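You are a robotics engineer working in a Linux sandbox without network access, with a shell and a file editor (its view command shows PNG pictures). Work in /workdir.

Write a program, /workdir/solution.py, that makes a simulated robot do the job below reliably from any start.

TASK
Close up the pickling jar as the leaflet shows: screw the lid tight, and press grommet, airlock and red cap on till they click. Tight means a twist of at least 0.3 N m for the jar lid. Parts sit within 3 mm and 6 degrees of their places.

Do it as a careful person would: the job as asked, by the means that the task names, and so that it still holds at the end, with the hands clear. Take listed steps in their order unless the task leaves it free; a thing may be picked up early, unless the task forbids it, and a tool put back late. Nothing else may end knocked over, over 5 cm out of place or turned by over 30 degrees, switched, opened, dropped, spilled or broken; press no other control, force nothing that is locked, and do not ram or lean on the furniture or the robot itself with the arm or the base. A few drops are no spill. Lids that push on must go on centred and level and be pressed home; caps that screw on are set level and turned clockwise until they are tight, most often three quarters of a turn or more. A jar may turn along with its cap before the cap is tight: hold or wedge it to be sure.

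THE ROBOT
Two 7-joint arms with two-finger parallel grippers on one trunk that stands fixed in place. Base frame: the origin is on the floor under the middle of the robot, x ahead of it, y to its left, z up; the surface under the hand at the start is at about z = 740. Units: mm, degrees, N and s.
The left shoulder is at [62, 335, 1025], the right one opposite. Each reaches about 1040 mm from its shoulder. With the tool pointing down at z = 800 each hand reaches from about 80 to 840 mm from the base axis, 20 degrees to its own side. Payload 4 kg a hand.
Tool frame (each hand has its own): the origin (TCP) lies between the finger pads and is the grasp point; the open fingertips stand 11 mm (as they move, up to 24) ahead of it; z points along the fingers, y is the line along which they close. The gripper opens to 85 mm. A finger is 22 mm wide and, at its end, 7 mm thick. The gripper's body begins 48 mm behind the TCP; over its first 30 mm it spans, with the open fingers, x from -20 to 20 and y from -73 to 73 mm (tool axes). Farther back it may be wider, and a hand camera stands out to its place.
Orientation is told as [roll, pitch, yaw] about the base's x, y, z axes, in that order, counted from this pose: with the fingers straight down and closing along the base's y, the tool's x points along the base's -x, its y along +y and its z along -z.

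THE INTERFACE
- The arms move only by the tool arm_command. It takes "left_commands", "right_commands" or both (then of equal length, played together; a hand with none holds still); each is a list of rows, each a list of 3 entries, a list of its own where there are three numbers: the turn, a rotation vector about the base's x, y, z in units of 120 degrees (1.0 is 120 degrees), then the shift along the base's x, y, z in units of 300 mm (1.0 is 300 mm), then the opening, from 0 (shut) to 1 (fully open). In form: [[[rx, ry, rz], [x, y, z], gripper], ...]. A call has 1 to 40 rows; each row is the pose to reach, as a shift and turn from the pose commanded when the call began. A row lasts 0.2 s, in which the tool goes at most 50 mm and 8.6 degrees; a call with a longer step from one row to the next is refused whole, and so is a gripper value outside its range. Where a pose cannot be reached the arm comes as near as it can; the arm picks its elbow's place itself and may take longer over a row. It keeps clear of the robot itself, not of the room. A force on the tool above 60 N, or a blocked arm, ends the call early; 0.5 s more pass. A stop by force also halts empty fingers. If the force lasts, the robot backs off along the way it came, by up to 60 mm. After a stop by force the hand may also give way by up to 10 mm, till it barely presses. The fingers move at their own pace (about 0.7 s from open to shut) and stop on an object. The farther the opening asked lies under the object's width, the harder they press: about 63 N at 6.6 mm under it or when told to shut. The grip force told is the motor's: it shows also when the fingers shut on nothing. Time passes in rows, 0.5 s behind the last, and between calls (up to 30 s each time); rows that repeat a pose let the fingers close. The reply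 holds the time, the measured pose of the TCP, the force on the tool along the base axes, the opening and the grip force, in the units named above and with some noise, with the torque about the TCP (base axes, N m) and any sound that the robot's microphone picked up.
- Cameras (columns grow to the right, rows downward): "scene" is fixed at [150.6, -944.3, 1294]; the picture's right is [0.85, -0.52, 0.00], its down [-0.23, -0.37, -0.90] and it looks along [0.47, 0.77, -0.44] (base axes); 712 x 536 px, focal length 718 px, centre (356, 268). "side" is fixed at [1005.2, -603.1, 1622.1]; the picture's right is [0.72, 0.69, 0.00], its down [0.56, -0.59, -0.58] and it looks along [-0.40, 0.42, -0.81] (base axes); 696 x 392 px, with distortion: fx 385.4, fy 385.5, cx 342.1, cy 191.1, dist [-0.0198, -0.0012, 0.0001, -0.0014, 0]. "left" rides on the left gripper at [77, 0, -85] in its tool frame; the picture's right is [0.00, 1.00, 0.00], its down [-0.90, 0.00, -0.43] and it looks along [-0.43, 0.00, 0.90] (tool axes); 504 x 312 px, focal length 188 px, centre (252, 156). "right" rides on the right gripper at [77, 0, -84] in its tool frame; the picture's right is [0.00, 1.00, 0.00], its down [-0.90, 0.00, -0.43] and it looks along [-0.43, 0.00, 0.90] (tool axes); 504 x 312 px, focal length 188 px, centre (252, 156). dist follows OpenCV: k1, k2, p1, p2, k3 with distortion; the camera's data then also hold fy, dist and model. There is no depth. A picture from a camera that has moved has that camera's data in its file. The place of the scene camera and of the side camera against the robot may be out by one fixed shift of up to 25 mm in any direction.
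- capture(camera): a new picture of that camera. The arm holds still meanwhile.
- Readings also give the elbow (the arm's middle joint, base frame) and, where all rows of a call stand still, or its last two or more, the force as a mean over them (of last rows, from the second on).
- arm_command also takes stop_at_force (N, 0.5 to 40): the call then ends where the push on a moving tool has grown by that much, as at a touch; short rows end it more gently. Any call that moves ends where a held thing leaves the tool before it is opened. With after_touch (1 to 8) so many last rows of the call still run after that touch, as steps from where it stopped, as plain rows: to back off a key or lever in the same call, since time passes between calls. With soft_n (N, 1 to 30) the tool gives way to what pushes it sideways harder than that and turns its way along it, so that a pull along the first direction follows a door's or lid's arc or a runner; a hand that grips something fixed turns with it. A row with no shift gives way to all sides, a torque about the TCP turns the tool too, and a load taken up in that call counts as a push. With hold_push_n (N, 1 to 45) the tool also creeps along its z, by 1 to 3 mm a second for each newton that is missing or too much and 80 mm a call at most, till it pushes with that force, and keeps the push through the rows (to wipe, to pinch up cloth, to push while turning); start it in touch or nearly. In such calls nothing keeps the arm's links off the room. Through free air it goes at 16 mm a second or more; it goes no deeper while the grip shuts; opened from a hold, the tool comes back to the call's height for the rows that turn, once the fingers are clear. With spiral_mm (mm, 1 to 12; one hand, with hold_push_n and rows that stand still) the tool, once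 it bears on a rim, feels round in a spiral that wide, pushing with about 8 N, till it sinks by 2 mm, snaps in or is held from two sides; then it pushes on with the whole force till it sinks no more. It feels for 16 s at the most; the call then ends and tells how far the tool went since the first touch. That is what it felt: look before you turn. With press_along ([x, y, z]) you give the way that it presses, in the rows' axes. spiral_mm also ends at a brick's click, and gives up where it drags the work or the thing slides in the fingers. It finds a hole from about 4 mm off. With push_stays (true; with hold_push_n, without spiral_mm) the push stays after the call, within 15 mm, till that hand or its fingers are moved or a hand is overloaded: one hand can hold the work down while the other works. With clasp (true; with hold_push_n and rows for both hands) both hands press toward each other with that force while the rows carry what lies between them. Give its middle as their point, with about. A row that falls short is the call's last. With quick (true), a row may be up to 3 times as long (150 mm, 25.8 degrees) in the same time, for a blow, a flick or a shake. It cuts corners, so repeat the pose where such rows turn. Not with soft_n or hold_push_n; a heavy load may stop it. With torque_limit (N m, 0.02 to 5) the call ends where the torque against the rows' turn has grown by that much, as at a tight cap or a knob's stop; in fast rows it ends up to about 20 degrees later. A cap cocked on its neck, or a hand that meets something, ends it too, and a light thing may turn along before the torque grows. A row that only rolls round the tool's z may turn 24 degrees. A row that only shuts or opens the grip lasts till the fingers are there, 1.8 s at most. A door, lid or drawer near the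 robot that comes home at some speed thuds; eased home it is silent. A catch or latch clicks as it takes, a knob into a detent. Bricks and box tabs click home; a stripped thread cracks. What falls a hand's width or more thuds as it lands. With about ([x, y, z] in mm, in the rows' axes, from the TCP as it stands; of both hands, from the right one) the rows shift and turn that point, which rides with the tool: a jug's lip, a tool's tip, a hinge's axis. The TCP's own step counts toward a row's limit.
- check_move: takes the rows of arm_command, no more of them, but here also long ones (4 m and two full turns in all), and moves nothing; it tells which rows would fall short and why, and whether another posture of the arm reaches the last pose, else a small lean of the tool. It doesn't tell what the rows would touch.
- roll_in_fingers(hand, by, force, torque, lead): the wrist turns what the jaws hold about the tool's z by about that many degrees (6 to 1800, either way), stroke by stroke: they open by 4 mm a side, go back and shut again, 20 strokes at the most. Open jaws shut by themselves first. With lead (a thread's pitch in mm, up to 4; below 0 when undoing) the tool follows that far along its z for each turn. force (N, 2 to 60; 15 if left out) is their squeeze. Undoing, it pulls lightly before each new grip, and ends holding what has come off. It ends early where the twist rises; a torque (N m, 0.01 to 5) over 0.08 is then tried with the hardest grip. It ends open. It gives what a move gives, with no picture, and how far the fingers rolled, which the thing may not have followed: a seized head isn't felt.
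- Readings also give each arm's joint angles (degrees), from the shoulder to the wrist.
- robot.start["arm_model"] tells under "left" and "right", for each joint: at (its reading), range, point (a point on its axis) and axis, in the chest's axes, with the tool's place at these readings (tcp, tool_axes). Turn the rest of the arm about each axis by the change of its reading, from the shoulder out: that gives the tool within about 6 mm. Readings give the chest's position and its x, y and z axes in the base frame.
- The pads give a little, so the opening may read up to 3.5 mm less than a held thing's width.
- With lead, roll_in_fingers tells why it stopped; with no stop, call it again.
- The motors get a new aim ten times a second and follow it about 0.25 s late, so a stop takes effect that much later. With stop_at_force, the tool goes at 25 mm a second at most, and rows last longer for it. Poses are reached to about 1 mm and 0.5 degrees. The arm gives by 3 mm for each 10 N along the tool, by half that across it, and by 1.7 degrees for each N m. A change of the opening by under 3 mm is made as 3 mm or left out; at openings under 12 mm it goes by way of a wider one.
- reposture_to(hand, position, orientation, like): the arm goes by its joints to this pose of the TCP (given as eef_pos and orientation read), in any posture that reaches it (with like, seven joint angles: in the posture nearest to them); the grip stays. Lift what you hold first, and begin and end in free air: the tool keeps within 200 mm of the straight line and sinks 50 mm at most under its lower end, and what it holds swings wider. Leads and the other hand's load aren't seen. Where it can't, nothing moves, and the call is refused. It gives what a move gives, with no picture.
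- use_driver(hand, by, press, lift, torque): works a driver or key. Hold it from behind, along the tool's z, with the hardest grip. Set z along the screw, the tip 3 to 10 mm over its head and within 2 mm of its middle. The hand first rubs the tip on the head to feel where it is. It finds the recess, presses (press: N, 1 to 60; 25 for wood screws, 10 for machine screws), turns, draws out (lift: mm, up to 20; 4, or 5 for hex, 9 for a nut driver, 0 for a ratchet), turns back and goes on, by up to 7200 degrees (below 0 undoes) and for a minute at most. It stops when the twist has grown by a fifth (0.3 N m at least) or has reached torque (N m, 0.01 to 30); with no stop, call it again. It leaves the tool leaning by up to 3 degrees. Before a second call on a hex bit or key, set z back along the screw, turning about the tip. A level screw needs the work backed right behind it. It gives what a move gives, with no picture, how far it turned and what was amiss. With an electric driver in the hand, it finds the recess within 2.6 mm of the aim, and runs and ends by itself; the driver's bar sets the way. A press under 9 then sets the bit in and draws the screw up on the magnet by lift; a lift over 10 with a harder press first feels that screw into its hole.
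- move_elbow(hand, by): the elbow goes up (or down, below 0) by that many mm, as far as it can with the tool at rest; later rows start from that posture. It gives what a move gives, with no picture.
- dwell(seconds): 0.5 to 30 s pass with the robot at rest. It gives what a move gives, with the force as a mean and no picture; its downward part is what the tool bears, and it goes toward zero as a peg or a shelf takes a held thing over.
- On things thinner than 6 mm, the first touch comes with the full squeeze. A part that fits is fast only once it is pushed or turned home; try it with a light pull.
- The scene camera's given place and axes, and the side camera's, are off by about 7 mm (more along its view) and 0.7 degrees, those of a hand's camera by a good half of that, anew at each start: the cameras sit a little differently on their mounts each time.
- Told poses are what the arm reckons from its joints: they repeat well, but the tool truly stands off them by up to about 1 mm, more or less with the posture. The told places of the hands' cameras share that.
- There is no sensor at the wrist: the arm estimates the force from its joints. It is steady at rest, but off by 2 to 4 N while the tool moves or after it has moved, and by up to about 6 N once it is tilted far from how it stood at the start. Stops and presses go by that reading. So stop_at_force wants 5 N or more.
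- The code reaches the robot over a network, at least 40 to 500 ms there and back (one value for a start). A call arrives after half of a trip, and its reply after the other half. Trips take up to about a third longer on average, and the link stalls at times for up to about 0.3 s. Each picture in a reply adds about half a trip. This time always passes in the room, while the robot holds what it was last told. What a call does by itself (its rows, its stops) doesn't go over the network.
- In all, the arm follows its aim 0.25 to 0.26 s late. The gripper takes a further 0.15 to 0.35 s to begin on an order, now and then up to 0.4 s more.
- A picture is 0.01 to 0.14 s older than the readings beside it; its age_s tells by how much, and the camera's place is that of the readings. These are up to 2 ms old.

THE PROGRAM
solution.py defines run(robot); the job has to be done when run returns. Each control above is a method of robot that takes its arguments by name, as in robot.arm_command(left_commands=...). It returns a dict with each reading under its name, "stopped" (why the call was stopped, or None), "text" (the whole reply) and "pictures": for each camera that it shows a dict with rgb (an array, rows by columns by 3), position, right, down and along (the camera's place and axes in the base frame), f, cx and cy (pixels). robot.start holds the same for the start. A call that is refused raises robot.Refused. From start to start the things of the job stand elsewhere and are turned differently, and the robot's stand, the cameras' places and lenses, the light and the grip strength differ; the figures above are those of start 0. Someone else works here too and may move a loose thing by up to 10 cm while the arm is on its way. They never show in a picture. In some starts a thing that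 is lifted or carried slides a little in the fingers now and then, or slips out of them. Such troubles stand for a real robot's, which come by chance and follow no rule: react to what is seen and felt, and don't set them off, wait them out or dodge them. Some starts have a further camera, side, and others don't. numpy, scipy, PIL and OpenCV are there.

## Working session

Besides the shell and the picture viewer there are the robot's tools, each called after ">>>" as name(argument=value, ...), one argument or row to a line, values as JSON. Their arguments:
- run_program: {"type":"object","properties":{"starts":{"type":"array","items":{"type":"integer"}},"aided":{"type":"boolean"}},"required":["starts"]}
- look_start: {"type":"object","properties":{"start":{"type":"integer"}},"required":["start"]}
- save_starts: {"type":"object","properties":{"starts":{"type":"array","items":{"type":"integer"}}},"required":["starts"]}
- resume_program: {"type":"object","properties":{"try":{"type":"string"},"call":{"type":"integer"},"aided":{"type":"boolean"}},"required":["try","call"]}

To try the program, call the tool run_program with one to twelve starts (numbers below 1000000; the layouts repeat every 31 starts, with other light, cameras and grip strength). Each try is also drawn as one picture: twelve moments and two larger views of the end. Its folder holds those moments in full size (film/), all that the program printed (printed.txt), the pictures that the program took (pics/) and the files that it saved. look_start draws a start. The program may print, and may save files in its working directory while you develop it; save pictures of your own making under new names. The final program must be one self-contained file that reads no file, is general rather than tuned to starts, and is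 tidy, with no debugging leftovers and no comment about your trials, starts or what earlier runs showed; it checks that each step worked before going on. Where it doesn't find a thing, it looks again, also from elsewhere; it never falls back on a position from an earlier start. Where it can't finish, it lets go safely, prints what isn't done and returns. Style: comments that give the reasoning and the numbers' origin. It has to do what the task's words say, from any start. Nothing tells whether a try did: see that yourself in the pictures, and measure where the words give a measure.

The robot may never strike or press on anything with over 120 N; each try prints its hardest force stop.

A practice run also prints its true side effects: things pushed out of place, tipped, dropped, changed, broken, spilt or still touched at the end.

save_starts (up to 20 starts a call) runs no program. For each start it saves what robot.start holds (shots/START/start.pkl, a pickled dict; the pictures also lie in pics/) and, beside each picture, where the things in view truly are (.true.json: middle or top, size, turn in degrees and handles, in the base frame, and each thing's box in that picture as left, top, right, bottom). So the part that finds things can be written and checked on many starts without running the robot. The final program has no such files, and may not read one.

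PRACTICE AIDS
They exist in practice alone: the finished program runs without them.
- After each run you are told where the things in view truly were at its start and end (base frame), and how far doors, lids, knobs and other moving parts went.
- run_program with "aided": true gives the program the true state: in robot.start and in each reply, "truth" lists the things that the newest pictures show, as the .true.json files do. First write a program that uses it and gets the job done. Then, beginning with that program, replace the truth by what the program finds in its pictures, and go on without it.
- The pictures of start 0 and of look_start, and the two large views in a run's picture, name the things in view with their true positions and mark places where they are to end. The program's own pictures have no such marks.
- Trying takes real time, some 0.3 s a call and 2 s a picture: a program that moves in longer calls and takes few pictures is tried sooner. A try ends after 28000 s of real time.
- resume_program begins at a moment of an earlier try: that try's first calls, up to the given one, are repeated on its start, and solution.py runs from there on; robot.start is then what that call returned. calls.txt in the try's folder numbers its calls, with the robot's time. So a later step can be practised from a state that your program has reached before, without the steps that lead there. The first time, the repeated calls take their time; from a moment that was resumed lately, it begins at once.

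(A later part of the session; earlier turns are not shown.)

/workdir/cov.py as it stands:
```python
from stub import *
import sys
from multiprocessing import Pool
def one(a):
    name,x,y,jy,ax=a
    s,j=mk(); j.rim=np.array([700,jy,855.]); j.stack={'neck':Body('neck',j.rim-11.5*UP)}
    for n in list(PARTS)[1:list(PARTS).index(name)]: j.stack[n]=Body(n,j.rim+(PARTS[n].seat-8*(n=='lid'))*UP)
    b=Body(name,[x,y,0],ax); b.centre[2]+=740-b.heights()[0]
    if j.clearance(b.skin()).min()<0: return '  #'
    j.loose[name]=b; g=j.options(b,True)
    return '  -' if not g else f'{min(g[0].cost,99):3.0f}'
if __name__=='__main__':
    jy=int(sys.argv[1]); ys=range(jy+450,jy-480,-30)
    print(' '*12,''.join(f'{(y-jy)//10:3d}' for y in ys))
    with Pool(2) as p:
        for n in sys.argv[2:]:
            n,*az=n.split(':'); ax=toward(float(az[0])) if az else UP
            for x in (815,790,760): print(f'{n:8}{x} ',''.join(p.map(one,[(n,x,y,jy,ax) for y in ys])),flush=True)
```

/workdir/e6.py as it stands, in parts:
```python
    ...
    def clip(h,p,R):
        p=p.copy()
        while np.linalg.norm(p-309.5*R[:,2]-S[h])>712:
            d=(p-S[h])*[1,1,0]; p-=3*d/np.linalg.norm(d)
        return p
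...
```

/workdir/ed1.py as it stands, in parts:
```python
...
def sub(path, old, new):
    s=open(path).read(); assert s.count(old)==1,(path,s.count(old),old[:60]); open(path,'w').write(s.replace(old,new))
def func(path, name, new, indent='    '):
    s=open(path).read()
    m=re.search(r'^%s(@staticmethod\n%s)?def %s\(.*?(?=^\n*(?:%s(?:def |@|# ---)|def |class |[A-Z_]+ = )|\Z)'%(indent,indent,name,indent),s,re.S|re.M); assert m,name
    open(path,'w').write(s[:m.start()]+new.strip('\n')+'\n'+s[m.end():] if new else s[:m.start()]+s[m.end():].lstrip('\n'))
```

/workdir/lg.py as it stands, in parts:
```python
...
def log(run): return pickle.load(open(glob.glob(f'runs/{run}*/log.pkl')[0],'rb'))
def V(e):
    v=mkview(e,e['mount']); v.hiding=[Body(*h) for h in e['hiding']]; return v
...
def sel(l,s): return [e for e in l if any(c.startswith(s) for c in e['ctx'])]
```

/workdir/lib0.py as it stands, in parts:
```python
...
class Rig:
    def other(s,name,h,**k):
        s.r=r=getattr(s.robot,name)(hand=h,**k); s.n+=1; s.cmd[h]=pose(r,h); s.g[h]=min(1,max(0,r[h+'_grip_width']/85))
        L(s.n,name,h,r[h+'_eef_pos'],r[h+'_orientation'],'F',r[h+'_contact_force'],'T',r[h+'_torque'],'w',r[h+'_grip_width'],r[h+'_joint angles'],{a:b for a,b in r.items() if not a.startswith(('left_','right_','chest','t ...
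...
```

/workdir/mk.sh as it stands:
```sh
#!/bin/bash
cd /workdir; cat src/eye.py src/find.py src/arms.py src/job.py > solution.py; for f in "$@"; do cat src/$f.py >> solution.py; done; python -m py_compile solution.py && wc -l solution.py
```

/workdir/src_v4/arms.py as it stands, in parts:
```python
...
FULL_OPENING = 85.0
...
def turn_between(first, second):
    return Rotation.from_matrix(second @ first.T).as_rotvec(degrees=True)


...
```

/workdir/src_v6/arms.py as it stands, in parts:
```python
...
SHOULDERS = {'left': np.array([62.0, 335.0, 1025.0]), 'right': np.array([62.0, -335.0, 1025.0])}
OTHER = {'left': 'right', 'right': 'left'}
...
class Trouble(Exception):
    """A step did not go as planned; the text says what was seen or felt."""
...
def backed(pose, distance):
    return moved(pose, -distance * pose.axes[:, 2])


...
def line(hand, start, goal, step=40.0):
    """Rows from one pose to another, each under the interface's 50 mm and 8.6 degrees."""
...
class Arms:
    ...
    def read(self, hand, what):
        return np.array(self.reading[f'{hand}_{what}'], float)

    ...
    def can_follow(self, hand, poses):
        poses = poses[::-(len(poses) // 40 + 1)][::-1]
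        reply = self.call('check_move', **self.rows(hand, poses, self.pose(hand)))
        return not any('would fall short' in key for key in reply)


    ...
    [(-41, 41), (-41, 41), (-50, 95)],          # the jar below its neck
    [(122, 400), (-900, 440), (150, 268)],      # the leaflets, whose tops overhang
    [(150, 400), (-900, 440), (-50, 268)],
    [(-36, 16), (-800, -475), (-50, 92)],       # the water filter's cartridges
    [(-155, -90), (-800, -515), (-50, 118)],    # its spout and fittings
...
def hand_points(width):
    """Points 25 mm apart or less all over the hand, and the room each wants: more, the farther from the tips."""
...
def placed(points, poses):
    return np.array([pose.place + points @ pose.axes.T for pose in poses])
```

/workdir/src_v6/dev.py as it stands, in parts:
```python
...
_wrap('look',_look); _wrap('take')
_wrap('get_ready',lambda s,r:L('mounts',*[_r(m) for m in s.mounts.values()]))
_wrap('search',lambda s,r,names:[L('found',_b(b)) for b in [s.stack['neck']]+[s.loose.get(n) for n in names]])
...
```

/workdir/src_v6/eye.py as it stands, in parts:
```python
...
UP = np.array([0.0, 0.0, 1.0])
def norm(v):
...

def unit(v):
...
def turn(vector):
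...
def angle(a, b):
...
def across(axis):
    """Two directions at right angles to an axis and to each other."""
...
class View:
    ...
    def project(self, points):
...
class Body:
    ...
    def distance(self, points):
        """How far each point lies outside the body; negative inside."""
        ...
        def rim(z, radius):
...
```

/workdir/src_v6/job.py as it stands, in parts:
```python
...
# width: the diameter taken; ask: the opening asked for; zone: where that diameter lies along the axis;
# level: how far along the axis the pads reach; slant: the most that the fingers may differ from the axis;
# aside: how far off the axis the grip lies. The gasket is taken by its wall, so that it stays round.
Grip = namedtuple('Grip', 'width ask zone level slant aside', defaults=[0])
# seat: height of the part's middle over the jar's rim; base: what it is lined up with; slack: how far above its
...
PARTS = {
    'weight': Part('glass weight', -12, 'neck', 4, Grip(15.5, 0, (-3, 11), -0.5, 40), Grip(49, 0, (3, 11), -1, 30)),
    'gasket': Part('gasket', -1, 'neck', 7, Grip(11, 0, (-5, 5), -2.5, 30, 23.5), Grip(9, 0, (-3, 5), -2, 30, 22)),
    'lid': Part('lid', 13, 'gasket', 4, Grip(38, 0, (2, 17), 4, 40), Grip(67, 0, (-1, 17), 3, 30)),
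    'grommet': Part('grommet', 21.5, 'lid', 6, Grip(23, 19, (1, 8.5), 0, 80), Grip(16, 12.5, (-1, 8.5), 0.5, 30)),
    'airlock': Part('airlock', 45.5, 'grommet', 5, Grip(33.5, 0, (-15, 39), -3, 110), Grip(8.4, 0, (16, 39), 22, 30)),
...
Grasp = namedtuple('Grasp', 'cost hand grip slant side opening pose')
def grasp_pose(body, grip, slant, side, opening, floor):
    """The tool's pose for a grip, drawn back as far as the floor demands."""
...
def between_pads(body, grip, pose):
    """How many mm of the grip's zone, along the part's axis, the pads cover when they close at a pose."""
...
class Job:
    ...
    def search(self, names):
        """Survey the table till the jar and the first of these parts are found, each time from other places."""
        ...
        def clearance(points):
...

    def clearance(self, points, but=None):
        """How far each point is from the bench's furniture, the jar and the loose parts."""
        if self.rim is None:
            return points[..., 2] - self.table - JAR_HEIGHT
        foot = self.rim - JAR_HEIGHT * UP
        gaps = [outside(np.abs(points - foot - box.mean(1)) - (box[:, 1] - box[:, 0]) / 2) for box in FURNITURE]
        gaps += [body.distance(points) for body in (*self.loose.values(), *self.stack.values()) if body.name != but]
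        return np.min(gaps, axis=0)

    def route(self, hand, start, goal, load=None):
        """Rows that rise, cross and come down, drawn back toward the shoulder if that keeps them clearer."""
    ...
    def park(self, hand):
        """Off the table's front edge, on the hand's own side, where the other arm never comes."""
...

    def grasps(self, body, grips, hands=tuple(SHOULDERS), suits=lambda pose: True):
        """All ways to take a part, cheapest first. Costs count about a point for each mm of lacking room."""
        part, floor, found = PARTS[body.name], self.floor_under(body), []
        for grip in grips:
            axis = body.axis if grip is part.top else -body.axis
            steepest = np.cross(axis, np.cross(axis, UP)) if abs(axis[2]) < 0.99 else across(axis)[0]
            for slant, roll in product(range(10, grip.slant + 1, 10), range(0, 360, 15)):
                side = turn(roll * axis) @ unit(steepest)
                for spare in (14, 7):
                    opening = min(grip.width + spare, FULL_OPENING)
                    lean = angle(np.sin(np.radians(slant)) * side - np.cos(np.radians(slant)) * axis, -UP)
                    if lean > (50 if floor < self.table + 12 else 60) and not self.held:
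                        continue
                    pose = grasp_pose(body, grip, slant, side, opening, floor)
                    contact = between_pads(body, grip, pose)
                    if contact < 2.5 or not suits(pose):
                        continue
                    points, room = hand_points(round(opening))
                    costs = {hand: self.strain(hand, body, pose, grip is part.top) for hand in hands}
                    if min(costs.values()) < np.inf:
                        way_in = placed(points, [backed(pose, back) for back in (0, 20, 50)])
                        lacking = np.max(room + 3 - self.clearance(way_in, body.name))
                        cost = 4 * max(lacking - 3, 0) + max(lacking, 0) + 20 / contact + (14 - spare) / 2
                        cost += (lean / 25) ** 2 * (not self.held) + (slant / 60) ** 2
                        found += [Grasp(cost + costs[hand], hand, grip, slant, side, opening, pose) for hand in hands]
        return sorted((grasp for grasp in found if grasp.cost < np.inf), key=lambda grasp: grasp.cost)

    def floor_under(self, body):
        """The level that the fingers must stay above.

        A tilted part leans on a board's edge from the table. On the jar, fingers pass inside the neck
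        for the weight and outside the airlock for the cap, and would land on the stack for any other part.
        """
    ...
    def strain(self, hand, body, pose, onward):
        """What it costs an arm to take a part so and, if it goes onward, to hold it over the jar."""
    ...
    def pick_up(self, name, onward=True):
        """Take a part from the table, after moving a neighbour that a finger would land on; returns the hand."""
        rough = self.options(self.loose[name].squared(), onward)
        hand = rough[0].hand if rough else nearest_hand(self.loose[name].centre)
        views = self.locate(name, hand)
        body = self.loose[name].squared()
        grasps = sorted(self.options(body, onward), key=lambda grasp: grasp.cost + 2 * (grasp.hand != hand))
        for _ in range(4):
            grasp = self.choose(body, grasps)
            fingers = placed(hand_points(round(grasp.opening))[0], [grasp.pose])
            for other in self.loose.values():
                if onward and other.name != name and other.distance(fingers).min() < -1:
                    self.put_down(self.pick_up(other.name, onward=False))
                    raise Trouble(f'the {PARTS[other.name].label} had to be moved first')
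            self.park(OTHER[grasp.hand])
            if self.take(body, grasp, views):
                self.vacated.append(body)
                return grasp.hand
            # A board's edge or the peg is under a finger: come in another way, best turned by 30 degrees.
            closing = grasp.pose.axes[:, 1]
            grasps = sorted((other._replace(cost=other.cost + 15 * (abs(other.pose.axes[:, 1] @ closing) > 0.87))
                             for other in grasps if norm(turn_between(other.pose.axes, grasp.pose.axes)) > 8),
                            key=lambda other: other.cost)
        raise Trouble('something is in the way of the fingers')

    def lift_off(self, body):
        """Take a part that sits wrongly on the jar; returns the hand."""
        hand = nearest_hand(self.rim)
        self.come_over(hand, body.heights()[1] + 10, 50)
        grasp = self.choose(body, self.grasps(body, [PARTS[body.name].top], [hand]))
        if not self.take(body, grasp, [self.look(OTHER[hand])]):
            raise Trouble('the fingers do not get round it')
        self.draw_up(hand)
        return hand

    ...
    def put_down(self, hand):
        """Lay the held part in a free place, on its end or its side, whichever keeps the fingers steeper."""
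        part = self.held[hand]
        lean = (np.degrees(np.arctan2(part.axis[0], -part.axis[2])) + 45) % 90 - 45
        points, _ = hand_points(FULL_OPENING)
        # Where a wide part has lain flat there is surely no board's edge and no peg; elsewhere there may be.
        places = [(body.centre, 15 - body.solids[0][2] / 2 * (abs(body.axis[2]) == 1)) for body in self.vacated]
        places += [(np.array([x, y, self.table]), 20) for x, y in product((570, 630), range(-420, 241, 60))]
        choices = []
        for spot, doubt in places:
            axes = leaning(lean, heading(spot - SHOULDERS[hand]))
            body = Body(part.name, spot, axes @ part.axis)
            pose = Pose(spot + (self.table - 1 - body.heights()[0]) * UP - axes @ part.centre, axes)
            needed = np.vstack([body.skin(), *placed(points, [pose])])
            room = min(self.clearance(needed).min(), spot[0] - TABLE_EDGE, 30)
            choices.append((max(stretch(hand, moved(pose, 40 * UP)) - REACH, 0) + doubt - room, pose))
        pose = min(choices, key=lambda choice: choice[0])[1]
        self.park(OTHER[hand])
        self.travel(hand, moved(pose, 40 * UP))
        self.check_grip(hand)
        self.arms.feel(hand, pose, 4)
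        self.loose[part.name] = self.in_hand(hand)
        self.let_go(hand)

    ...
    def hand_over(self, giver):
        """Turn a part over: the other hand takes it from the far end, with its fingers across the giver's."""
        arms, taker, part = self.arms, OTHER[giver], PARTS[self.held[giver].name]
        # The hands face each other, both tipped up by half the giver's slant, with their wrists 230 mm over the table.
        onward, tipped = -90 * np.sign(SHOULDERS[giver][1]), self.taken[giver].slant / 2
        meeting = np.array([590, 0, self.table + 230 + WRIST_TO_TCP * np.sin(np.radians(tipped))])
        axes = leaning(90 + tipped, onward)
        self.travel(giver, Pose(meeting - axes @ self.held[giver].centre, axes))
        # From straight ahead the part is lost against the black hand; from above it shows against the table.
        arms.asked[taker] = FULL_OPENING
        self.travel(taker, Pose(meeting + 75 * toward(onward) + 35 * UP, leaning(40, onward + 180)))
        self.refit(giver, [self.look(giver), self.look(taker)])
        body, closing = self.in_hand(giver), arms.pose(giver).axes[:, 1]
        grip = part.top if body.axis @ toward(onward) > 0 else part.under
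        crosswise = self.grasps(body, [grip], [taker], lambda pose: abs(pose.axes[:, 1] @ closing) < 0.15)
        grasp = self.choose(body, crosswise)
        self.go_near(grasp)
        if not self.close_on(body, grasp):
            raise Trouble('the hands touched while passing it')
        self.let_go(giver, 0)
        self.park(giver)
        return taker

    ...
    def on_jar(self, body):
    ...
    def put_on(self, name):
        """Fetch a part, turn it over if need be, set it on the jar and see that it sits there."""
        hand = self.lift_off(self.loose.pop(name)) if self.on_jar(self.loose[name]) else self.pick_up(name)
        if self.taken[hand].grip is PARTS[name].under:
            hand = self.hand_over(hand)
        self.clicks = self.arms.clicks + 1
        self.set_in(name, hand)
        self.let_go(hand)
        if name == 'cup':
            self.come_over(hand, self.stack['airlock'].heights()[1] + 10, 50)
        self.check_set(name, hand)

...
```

View /tmp/m.png

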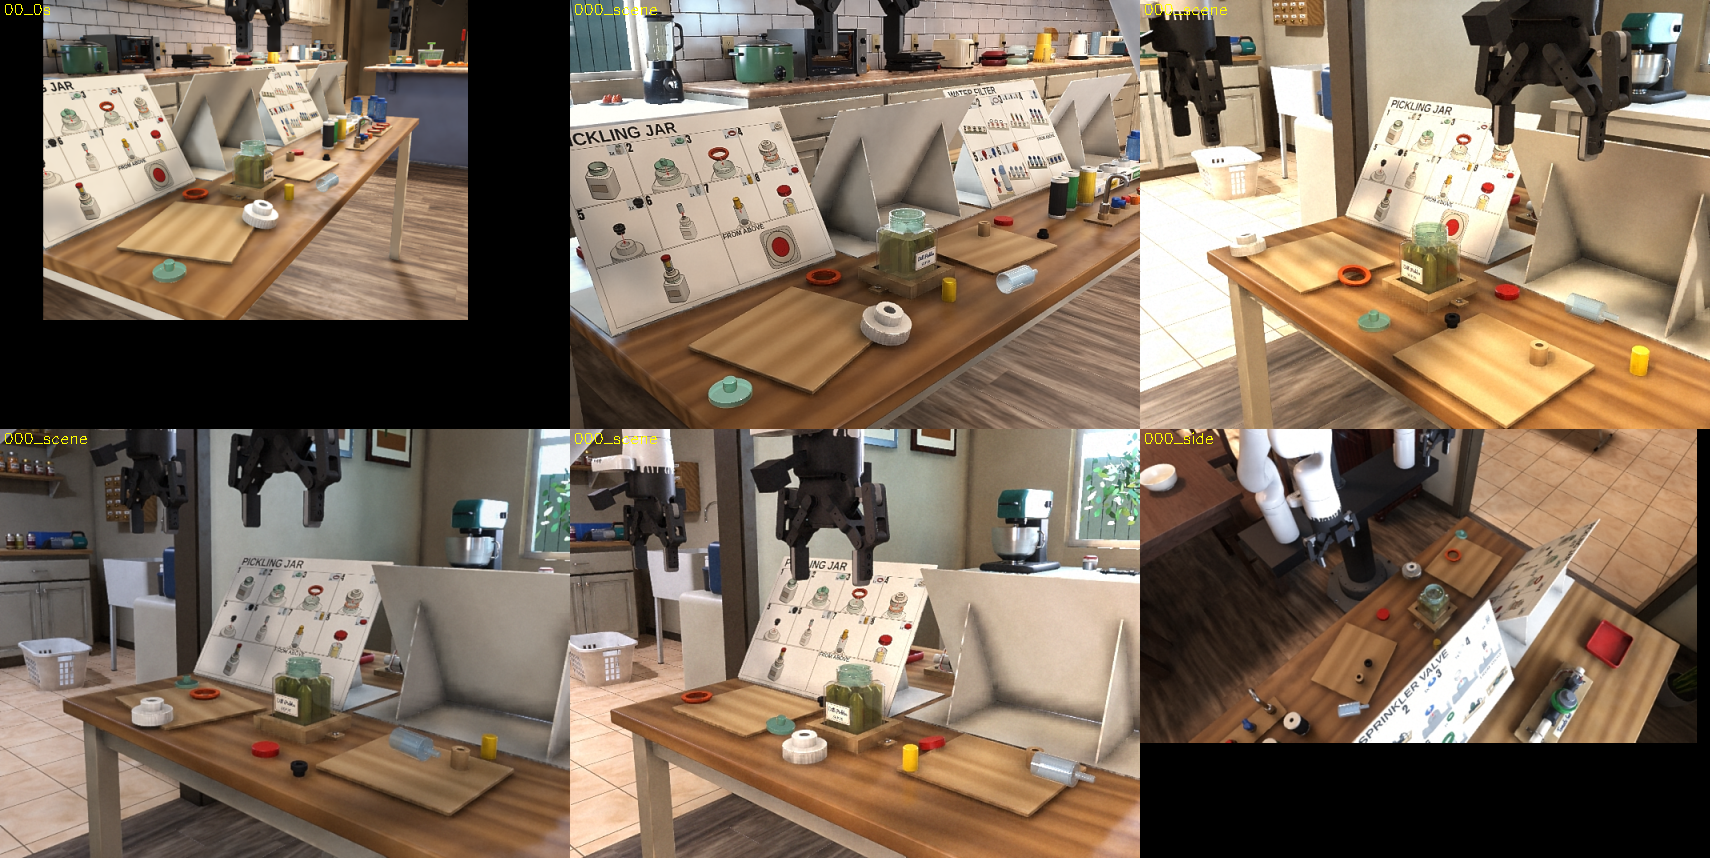

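```bash
cd /workdir
python - <<'E'
from ed1 import *
J='src/job.py'; A='src/arms.py'
sub(A,"""    [(122, 400), (-900, 440), (150, 268)],      # the leaflets, whose tops overhang
    [(150, 400), (-900, 440), (-50, 268)],
""","""    [(150, 400), (-900, 440), (-50, 80)],       # the leaflets' feet
    [(180, 400), (0, 440), (-50, 268)],         # the jar's leaflet, which leans away
    [(150, 400), (-900, 0), (-50, 268)],        # the back of the one beside it, whose top overhangs
    [(122, 400), (-900, 0), (150, 268)],
""")
sub(J,"""# level: how far along the axis the pads reach; slant: the most that the fingers may differ from the axis;
# aside: how far off the axis the grip lies. The gasket is taken by its wall, so that it stays round.
""","""# level: how far along the axis the pads reach; slant: the most that the fingers may differ from the axis
# for the part to go onward; aside: how far off the axis the grip lies. The gasket is taken by its wall, to stay round.
""")
sub(J,"""    def clearance(self, points, but=None):
        \"\"\"How far each point is from the bench's furniture, the jar and the loose parts.\"\"\"""","""    def clearance(self, points, *but):
        \"\"\"How far each point is from the bench's furniture, the jar and the loose parts, but for those named.\"\"\"""")
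sub(J,"""        gaps += [body.distance(points) for body in (*self.loose.values(), *self.stack.values()) if body.name != but]
""","""        gaps += [body.distance(points) for body in (*self.loose.values(), *self.stack.values()) if body.name not in but]
""")
func(J,'grasps','''
    def grasps(self, body, grips, hands=tuple(SHOULDERS), suits=lambda pose: True):
        """All ways to take a part, cheapest first. Costs count about a point for each mm of lacking room.

        On the table, a grip that is up to 30 degrees too slanted is the last resort: it gets the part out of a corner.
        A loose part can be moved out of the hand's way, the jar and the furniture cannot.
        """
        part, floor, found = PARTS[body.name], self.floor_under(body), []
        on_table = not self.held and not self.on_jar(body)
        for grip in grips:
            axis = body.axis if grip is part.top else -body.axis
            steepest = np.cross(axis, np.cross(axis, UP)) if abs(axis[2]) < 0.99 else across(axis)[0]
            for slant, roll, spare in product(range(10, grip.slant + 1 + 30 * on_table, 10), range(0, 360, 15), (14, 7)):
                side, opening = turn(roll * axis) @ unit(steepest), min(grip.width + spare, FULL_OPENING)
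                lean = angle(np.sin(np.radians(slant)) * side - np.cos(np.radians(slant)) * axis, -UP)
                if lean > (50.5 if floor < self.table + 12 else 60) and not self.held:
                    continue
                pose = grasp_pose(body, grip, slant, side, opening, floor)
                contact = between_pads(body, grip, pose)
                costs = {hand: self.strain(hand, body, pose, grip is part.top and slant <= grip.slant) for hand in hands}
                if contact < 2.5 or not suits(pose) or min(costs.values()) == np.inf:
                    continue
                points, room = hand_points(round(opening))
                way_in = placed(points, [backed(pose, back) for back in (0, 20, 50)])
                lacking = max(np.max(room + 3 - self.clearance(way_in, body.name)), 0)
                if lacking and on_table and self.clearance(way_in, *self.loose).min() < 0:
                    continue
                cost = lacking + 4 * max(lacking - 3, 0) + 20 / contact + (14 - spare) / 2
                cost += (lean / 25) ** 2 * (not self.held) + (slant / 60) ** 2 + 30 * (slant > grip.slant)
                found += [Grasp(cost + costs[hand], hand, grip, slant, side, opening, pose) for hand in hands]
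        return sorted((grasp for grasp in found if grasp.cost < np.inf), key=lambda grasp: grasp.cost)
''')
func(J,'choose','''
    def choose(self, grasps, alone=False):
        """The cheapest of the grasps that the robot agrees it can reach; alone, with the other arm out of the way."""
        tried = []
        for grasp in grasps:
            hand = grasp.hand
            if any(hand == other.hand and norm(turn_between(grasp.pose.axes, other.pose.axes)) < 14 for other in tried):
                continue
            if alone:
                self.park(OTHER[hand])
            near = backed(grasp.pose, 50)
            if self.arms.can_follow(hand, self.route(hand, self.arms.pose(hand), near) + line(hand, near, grasp.pose)):
                return grasp
            tried.append(grasp)
            if len(tried) == 12:
                break
        raise Trouble('no grip on it can be reached')
''')
sub(J,"grasp = self.choose(body, grasps)\n","grasp = self.choose(grasps, alone=True)\n")
sub(J,"            self.park(OTHER[grasp.hand])\n            if self.take","            if self.take")
sub(J,"self.choose(body, self.grasps(","self.choose(self.grasps(")
sub(J,"self.choose(body, crosswise)","self.choose(crosswise)")
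sub(J,"""        \"\"\"Lay the held part in a free place, on its end or its side, whichever keeps the fingers steeper.\"\"\"
        part = self.held[hand]
        lean = (np.degrees(np.arctan2(part.axis[0], -part.axis[2])) + 45) % 90 - 45
""","""        \"\"\"Lay the held part in a free place short of the jar; a tall one on its side if the fingers are steeper so.\"\"\"
        part = self.held[hand]
        tall = part.name in ('grommet', 'airlock', 'cup')
        lean = (np.degrees(np.arctan2(part.axis[0], -part.axis[2])) + 35) % (90 if tall else 180) - 35
""")
sub(J,"""        places = [(body.centre, 15 - body.solids[0][2] / 2 * (abs(body.axis[2]) == 1)) for body in self.vacated]
""","""        places = [(body.centre, 15 - body.solids[0][2] / 2 * (abs(body.axis[2]) == 1))
                  for body in self.vacated if body.centre[0] < self.rim[0]]
""")
sub(J,"""        if self.taken[hand].grip is PARTS[name].under:
""","""        if self.taken[hand].slant > self.taken[hand].grip.slant:
            raise Trouble('it has to be laid down where it can be taken better')
        if self.taken[hand].grip is PARTS[name].under:
""")
E
./mk.sh; awk 'length>120{print FILENAME":"FNR": "length}' src/job.py src/arms.py; nproc; time python cov.py -200 weight gasket lid grommet cup cap airlock:0 airlock:180 airlock:90 cup:0 cup:180 grommet:0 grommet:180
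```

```text
1624 solution.py
src/job.py:317: 121
src/job.py:324: 121
2
              45 42 39 36 33 30 27 24 21 18 15 12  9  6  3  0 -3 -6 -9-12-15-18-21-24-27-30-33-36-39-42-45
weight  815    4  4  4  4  4  4  4  4  4  4  4  4  4  6 50  -  -  - 71 41 41 41 41 41 41 41 41 41 41 71  -
weight  790    4  4  4  4  4  4  4  4  4  3  3  3  4 10 74  - 72 43 28  7  7  7  7  7  7  7  7  7  7 28 37
weight  760    4  4  4  4  4  4  4  3  3  3  3  3  4  #  #  #  #  #  4  4  4  4  4  4  4  4  4  4  4  4  5
gasket  815    7  7  7  7  7  7  7  7  7  7  7  8  9 41  -  -  - 89 42 42 42 42 42 42 42 42 42 42 42 43 45
gasket  790    7  7  7  7  7  7  7  7  7  6  6  7 13  -  -  - 86 44 39 39 10  8  8  8  8  8  8  8  8  8  8
gasket  760    7  7  7  7  7  7  7  6  6  6  5  5  9  #  #  #  #  #  7  5  5  5  5  5  5  5  5  5  5  6  8
lid     815    4  4  4  4  4  4  4  4  4  4  4  4  4 15  -  -  -  - 76 46 46 46 46 46 46 46 46 46 46 57 87
lid     790    4  4  4  4  4  4  4  4  4  3  3  3  5 22  #  #  # 40 37  8  8  8  8  8  8  8  8  8  8 27 37
lid     760    4  4  4  4  4  4  4  3  3  3  3  2  4  #  #  #  #  #  4  4  4  4  4  4  4  4  4  4  4  4  5
grommet 815    6  6  6  6  6  6  6  6  6  6  6  6  6  8 35  -  -  - 42 12 12 12 12 12 12 12 12 12 12 42  -
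grommet 790    6  6  6  6  6  6  6  6  6  5  5  5  6 13  -  -  - 21  8  8  8  8  8  8  8  8  8  8  8  8  8
grommet 760    6  6  6  6  6  6  6  5  5  5  5  4  6  #  #  #  #  #  6  6  6  6  6  6  6  6  6  6  6  6  7
cup     815    6  6  6  6  6  6  5  5  5  5  5  5  5  6 31  -  -  - 42 11 11 11 11 11 11 11 11 11 11 25 46
cup     790    6  6  6  6  6  5  5  5  5  4  4  4  5  8  -  -  -  8  8  7  7  7  7  7  7  7  7  7  7  7  7
cup     760    6  6  6  6  5  5  5  4  4  4  4  3  5  #  #  #  #  #  5  5  5  5  5  5  5  5  5  5  5  5  6
cap     815    7  7  7  7  7  7  7  6  6  6  6  6  7 29  -  -  - 85 78 47 47 47 47 47 47 47 47 47 48 74 80
cap     790    7  7  7  7  7  6  6  6  6  5  5  5  7 45  -  -  - 60 37  9  9  9  9  9  9  9  9  9  9 27 38
cap     760    7  7  7  7  6  6  6  5  5  5  5  4  7  #  #  #  #  #  7  6  6  6  6  6  6  6  6  6  6  5  7
airlock 815    #  #  #  #  #  #  #  #  #  #  #  #  #  #  #  #  #  #  #  #  #  #  #  #  #  #  #  #  #  #  #
airlock 790    4  5  5  5  5  5  5  5  5  5  5  5  5  #  #  #  #  # 56 38 38 38 38 38 38 38 38 38 38 40 77
airlock 760    4  4  4  4  4  4  4  4  5  4  4  5 11  #  #  #  #  # 45 36 36 36 36 36 36 36 36 36 36 37 53
airlock 815   14  #  #  #  #  #  #  #  #  #  #  #  #  #  #  #  #  #  #  #  #  #  #  #  #  #  #  #  #  #  #
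airlock 790   14 10  9  8  8  8  8  8  8  8  8  8 13  #  #  #  #  # 23 26 27 16 15 14 13 12 12 11 10 10  9
airlock 760   10  9  8  8  8  8  8  8  8  8  8  8 13  #  #  #  #  # 23 26 27 16 15 14 13 12 12 11 10  9 15
airlock 815    5  7  7  7  7  7  7  7  5  6  6  6 11 13 18 45 99 94 32 18 14 12 12 12 12 12 12 12 13 13 13
airlock 790    5  5  5  5  5  5  6  5  5  6  5  5  5 10  - 44 40 75 41 16 12  6  6  7  7  7  7  7  7 12 12
airlock 760    5  5  5  5  5  5  5  5  5  5  4  5  #  #  #  #  #  #  #  7  6  5  5  5  5  5  5  5  6  6  6
cup     815   10 37 37 37 37 37 37 37 37 37 37 37 39 49  -  -  -  -  -  -  -  -  - 17 17 16 15 14 14 13 55
cup     790    5 35 36 36 36 36 36 36 37 37 36 36 36 54  -  -  -  - 43 41 41 41 41 41 41 41 41 41 41 41 79
cup     760    5  5  5  5  5  5  5  5  6  6  5  6 30  #  #  #  #  # 40 37 37 37 37 37 37 37 37 37 37 39 52
cup     815    9 16 15 14 14 13 12 12 12 12 12 12 16 51  -  -  -  -  -  -  -  -  - 17 16 15 14 14 13 12 55
cup     790    5 16 15 14 13 13 12 11 10 11 12 12 48 48  -  -  -  - 43 41 41 41 41 16 15 14 14 13 12 14 14
cup     760   19 15 15 14 13 11 10  9 10 10  9 10 17  #  #  #  #  # 40 37 37 37 37 16 15 14 13 13 12 14 58
grommet 815   37 50 50 49 48 48 45 45 45 45 45 46  -  -  -  -  -  -  -  -  -  -  - 51 50 49 48 48 47 46 89
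grommet 790   36 37 37 37 37 37 37 37 37 37 37 37 38 57  -  -  -  -  -  -  -  -  - 50 50 49 48 48 47 95  -
grommet 760   36 36 36 36 36 36 36 36 37 36 36 37 38  #  #  #  #  #  - 80 80 80 80 80 80 80 80 80 80 80  -
grommet 815    - 16 16 15 14 14 13 13 13 13 12 13 14  -  -  -  -  -  -  -  -  -  - 20 19 18 17 17 16 15 56
grommet 790    - 16 15 15 14 13 13 12 11 12 12 13 27 22  -  -  -  -  -  -  -  -  - 16 16 15 14 14 13 12 26
grommet 760    - 16 15 15 13 13 11 10 11 10 10 11 16  #  #  #  #  #  -  -  -  -  - 16 16 15 14 13 13 12 25
real	2m45.907s
user	5m10.001s
sys	0m0.164s
```

```bash
cd /workdir && cat lg.py; ls runs | sed 's/_start/ /' | awk '{a[$1]=a[$1]" "$2"(L"$2%31")"} END{for(k in a) print k,a[k]}' | sort | tail -9
```

```text
from t1 import *
exec(open('src/arms.py').read()+open('src/job.py').read())
np.set_printoptions(suppress=True,precision=2,linewidth=200)
def log(run): return pickle.load(open(glob.glob(f'runs/{run}*/log.pkl')[0],'rb'))
def V(e):
    v=mkview(e,e['mount']); v.hiding=[Body(*h) for h in e['hiding']]; return v
def B(b): return 'None' if b is None else f"{b.name} {b.centre.round(1)} ax {b.axis.round(2)} s{b.support:.2f}"
def crop(v,c,size=250,mm=110):
    uv,z=v.project(np.array(c,float)); s=max(int(mm*v.f/z),8)
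    return cv2.resize(cv2.getRectSubPix(v.rgb[...,::-1].copy(),(s,s),tuple(map(float,uv))),(size,size),interpolation=cv2.INTER_CUBIC).clip(0,255).astype('u1')
def sel(l,s): return [e for e in l if any(c.startswith(s) for c in e['ctx'])]
013  0(L0)
014  164(L9) 166(L11) 173(L18) 175(L20) 176(L21) 178(L23) 181(L26) 185(L30)
015  1024(L1) 1026(L3) 1028(L5) 164(L9) 173(L18) 176(L21) 178(L23) 181(L26) 185(L30)
016  1024(L1) 173(L18) 181(L26) 186(L0)
017  190(L4) 192(L6) 193(L7) 194(L8) 196(L10) 198(L12) 199(L13) 200(L14) 201(L15)
018  2031(L16) 2032(L17) 2034(L19) 2037(L22) 2039(L24) 2040(L25) 2042(L27) 2043(L28) 2044(L29)
019  265695(L25) 35651(L1) 370416(L28) 544608(L0) 638965(L24) 668545(L30) 707547(L3) 757783(L19) 759713(L27) 813965(L29) 859818(L2) 860999(L5)
020  370416(L28)
021  154074(L4) 271958(L26) 43616(L30) 498904(L21) 589073(L11) 601934(L7) 6662(L28) 679495(L6) 780479(L23) 812085(L9) 841141(L18) 88060(L20)
```

```bash
cd /workdir && cat > lf.py <<'E'
from lg import *
import sys
ims=[]
for r in sys.argv[1:]:
    l=log(r); sv=[e for e in sel(l,'survey')][:4]
    txt=open(glob.glob(f'runs/{r}*/dbg.txt')[0]).read()
    import re; jy=float(re.search(r'found neck \[[^,]*,([^,]*),',txt).group(1))
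    v=V(sv[0]); im=cv2.resize(v.rgb[...,::-1].clip(0,255).astype('u1'),None,fx=1.6,fy=1.6,interpolation=cv2.INTER_CUBIC)
    def seg(a,b,c):
        uv,_=v.project(np.linspace(a,b,20).astype(float)); cv2.polylines(im,[np.round((uv+.5)*1.6).astype('i4')],False,c,1)
    for x,c in((800,(0,0,255)),(850,(0,200,0)),(900,(255,0,0))): seg([x,jy-450,740],[x,jy+200,740],c)
    for y in (0,-100,-200): seg([780,jy+y,740],[920,jy+y,740],(0,255,255))
    cv2.putText(im,r+f' jy{jy:.0f}',(3,14),0,0.5,(0,0,0),2); ims.append(im[:260])
while len(ims)%2: ims.append(ims[0]*0)
cv2.imwrite('/tmp/m.png',np.vstack([np.hstack(ims[i:i+2]) for i in range(0,len(ims),2)]))
E
python lf.py 021_start780479 021_start841141 021_start271958 021_start43616 021_start6662 021_start154074 021_start498904 021_start589073
```

```text
(no output)
```

View /tmp/m.png

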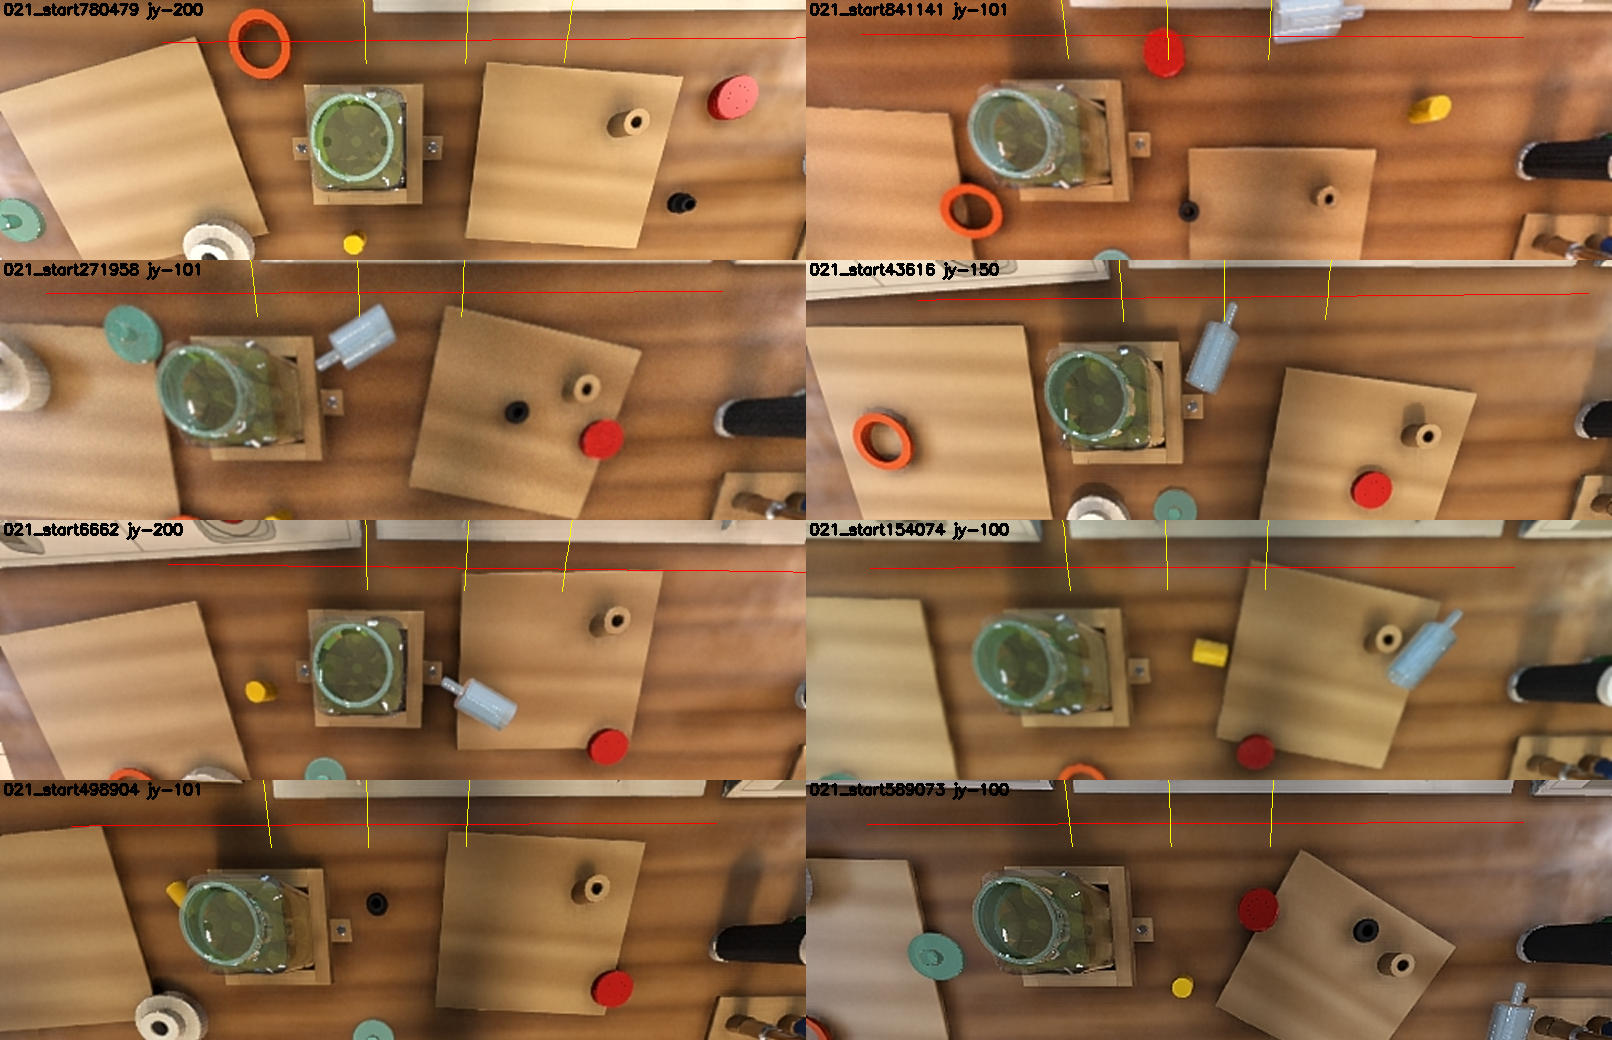

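```bash
cd /workdir && cat > lf2.py <<'E'
from lg import *
import sys,re
ims=[]
for r in sys.argv[1:]:
    l=log(r); sv=[e for e in sel(l,'get_ready')]
    txt=open(glob.glob(f'runs/{r}*/dbg.txt')[0]).read()
    jy=float(re.search(r'found neck \[[^,]*,([^,]*),',txt).group(1))
    for e in (sv[0],sv[-1]):
        v=V(e); im=cv2.resize(v.rgb[...,::-1].clip(0,255).astype('u1'),None,fx=1.6,fy=1.6,interpolation=cv2.INTER_CUBIC)
        def seg(a,b,c):
            uv,_=v.project(np.linspace(a,b,20).astype(float)); cv2.polylines(im,[np.round((uv+.5)*1.6).astype('i4')],False,c,1)
        for y in (-10,-430): seg([1018,jy+y,740],[825,jy+y,1005],(0,0,255))
        seg([825,jy-10,1005],[825,jy-430,1005],(0,0,255))
        for y in (-94,-346): seg([838,jy+y,740],[872,jy+y,940],(255,0,0))
        cv2.putText(im,r+f' jy{jy:.0f}',(3,14),0,0.5,(0,0,0),2); ims.append(im[:330])
cv2.imwrite('/tmp/m.png',np.vstack([np.hstack(ims[i:i+2]) for i in range(0,len(ims),2)]))
E
python lf2.py 021_start780479 021_start841141 021_start43616
```

```text
(no output)
```

View /tmp/m.png

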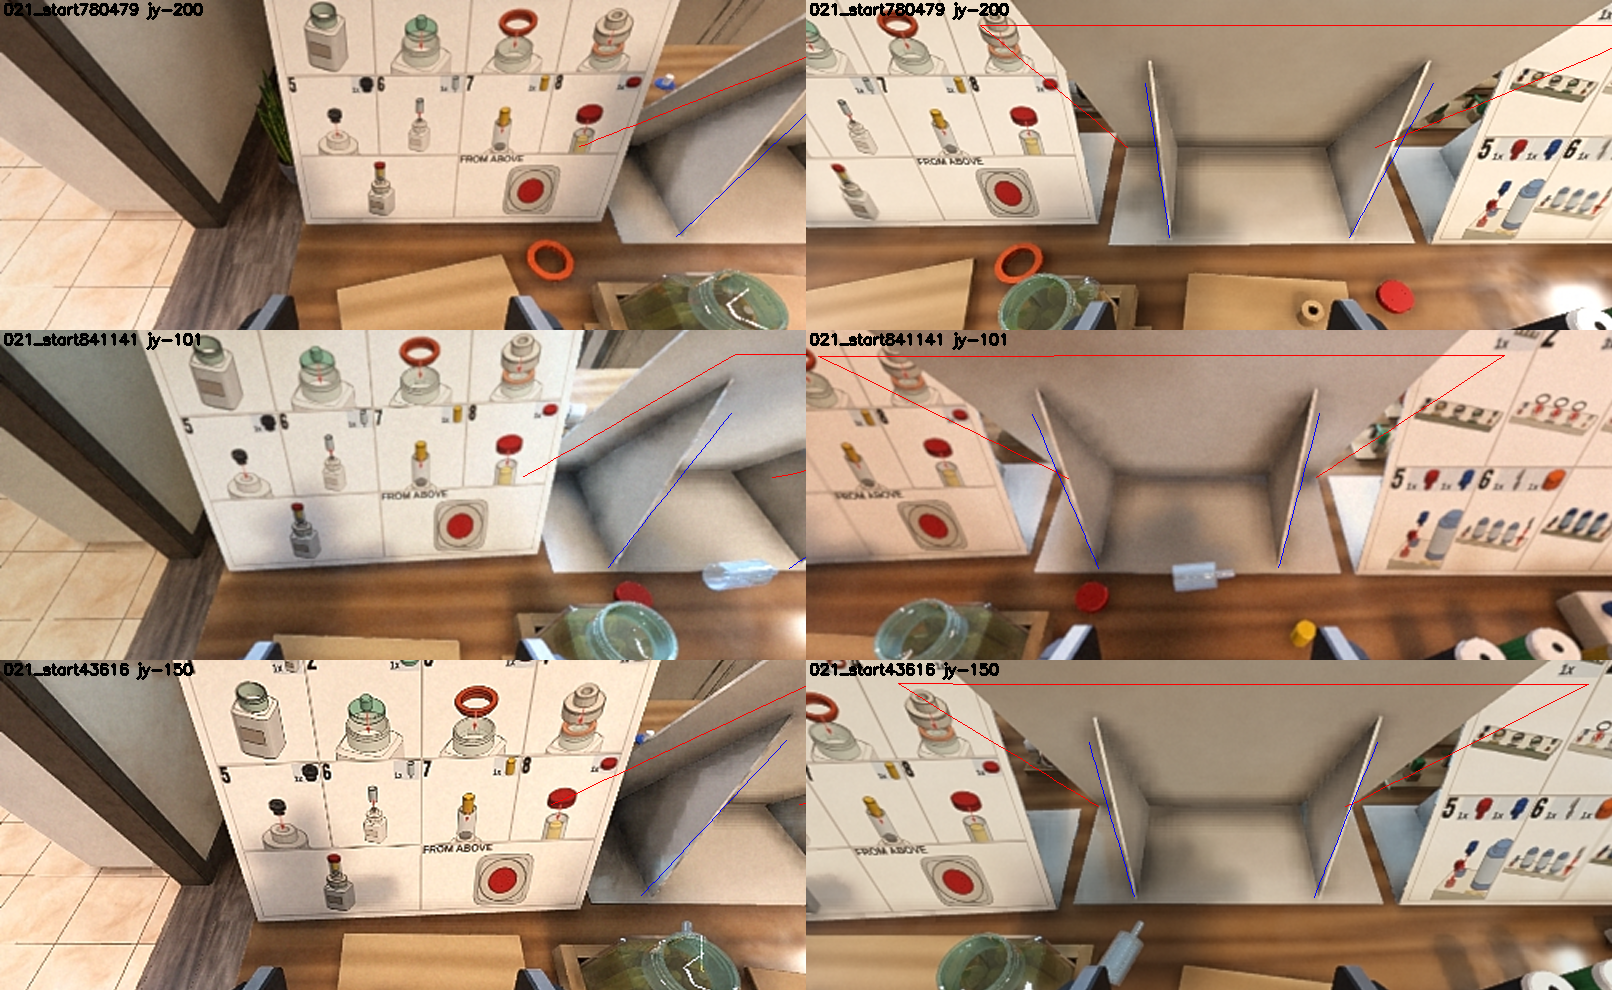

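```bash
cd /workdir && cat > lf3.py <<'E'
from lg import *
from scipy.optimize import least_squares
def tri(obs,x0):
    f=lambda p:np.concatenate([v.project(p)[0]-(np.array(uv)/1.6-.5) for v,uv in obs]); r=least_squares(f,x0); return r.x,np.abs(r.fun).max()
def ony(v,uv,y):
    f=lambda p:v.project(np.array([p[0],y,p[1]]))[0]-(np.array(uv)/1.6-.5); return least_squares(f,[900,900]).x
l=sel(log('021_start841141'),'get_ready'); a,b=V(l[0]),V(l[-1])
print(tri([(a,(729,50)),(b,(234,61))],[900,-200,950]), tri([(a,(613,237)),(b,(293,237))],[900,-200,950]))
print(ony(b,(234,61),-195),ony(b,(509,61),-447), 'edge',ony(b,(86,0),-111),ony(b,(668,0),-531),ony(b,(263,146),-111))
l=sel(log('021_start780479'),'get_ready'); a,b=V(l[0]),V(l[-1])
print(ony(b,(623,62),-546),'edge',ony(a,(790,25),-210),ony(a,(640,150),-210))
E
python lf3.py
```

```text
(array([ 898.8 , -198.48,  949.04]), np.float64(2.9471676885912075)) (array([ 835.37, -197.61,  745.15]), np.float64(0.24991544757668294))
[901.58 943.51] [900.84 943.38] edge [890.75 993.57] [ 864.06 1002.78] [1022.73  740.08]
[893.01 946.63] edge [879.51 980.37] [910.25 828.7 ]
```

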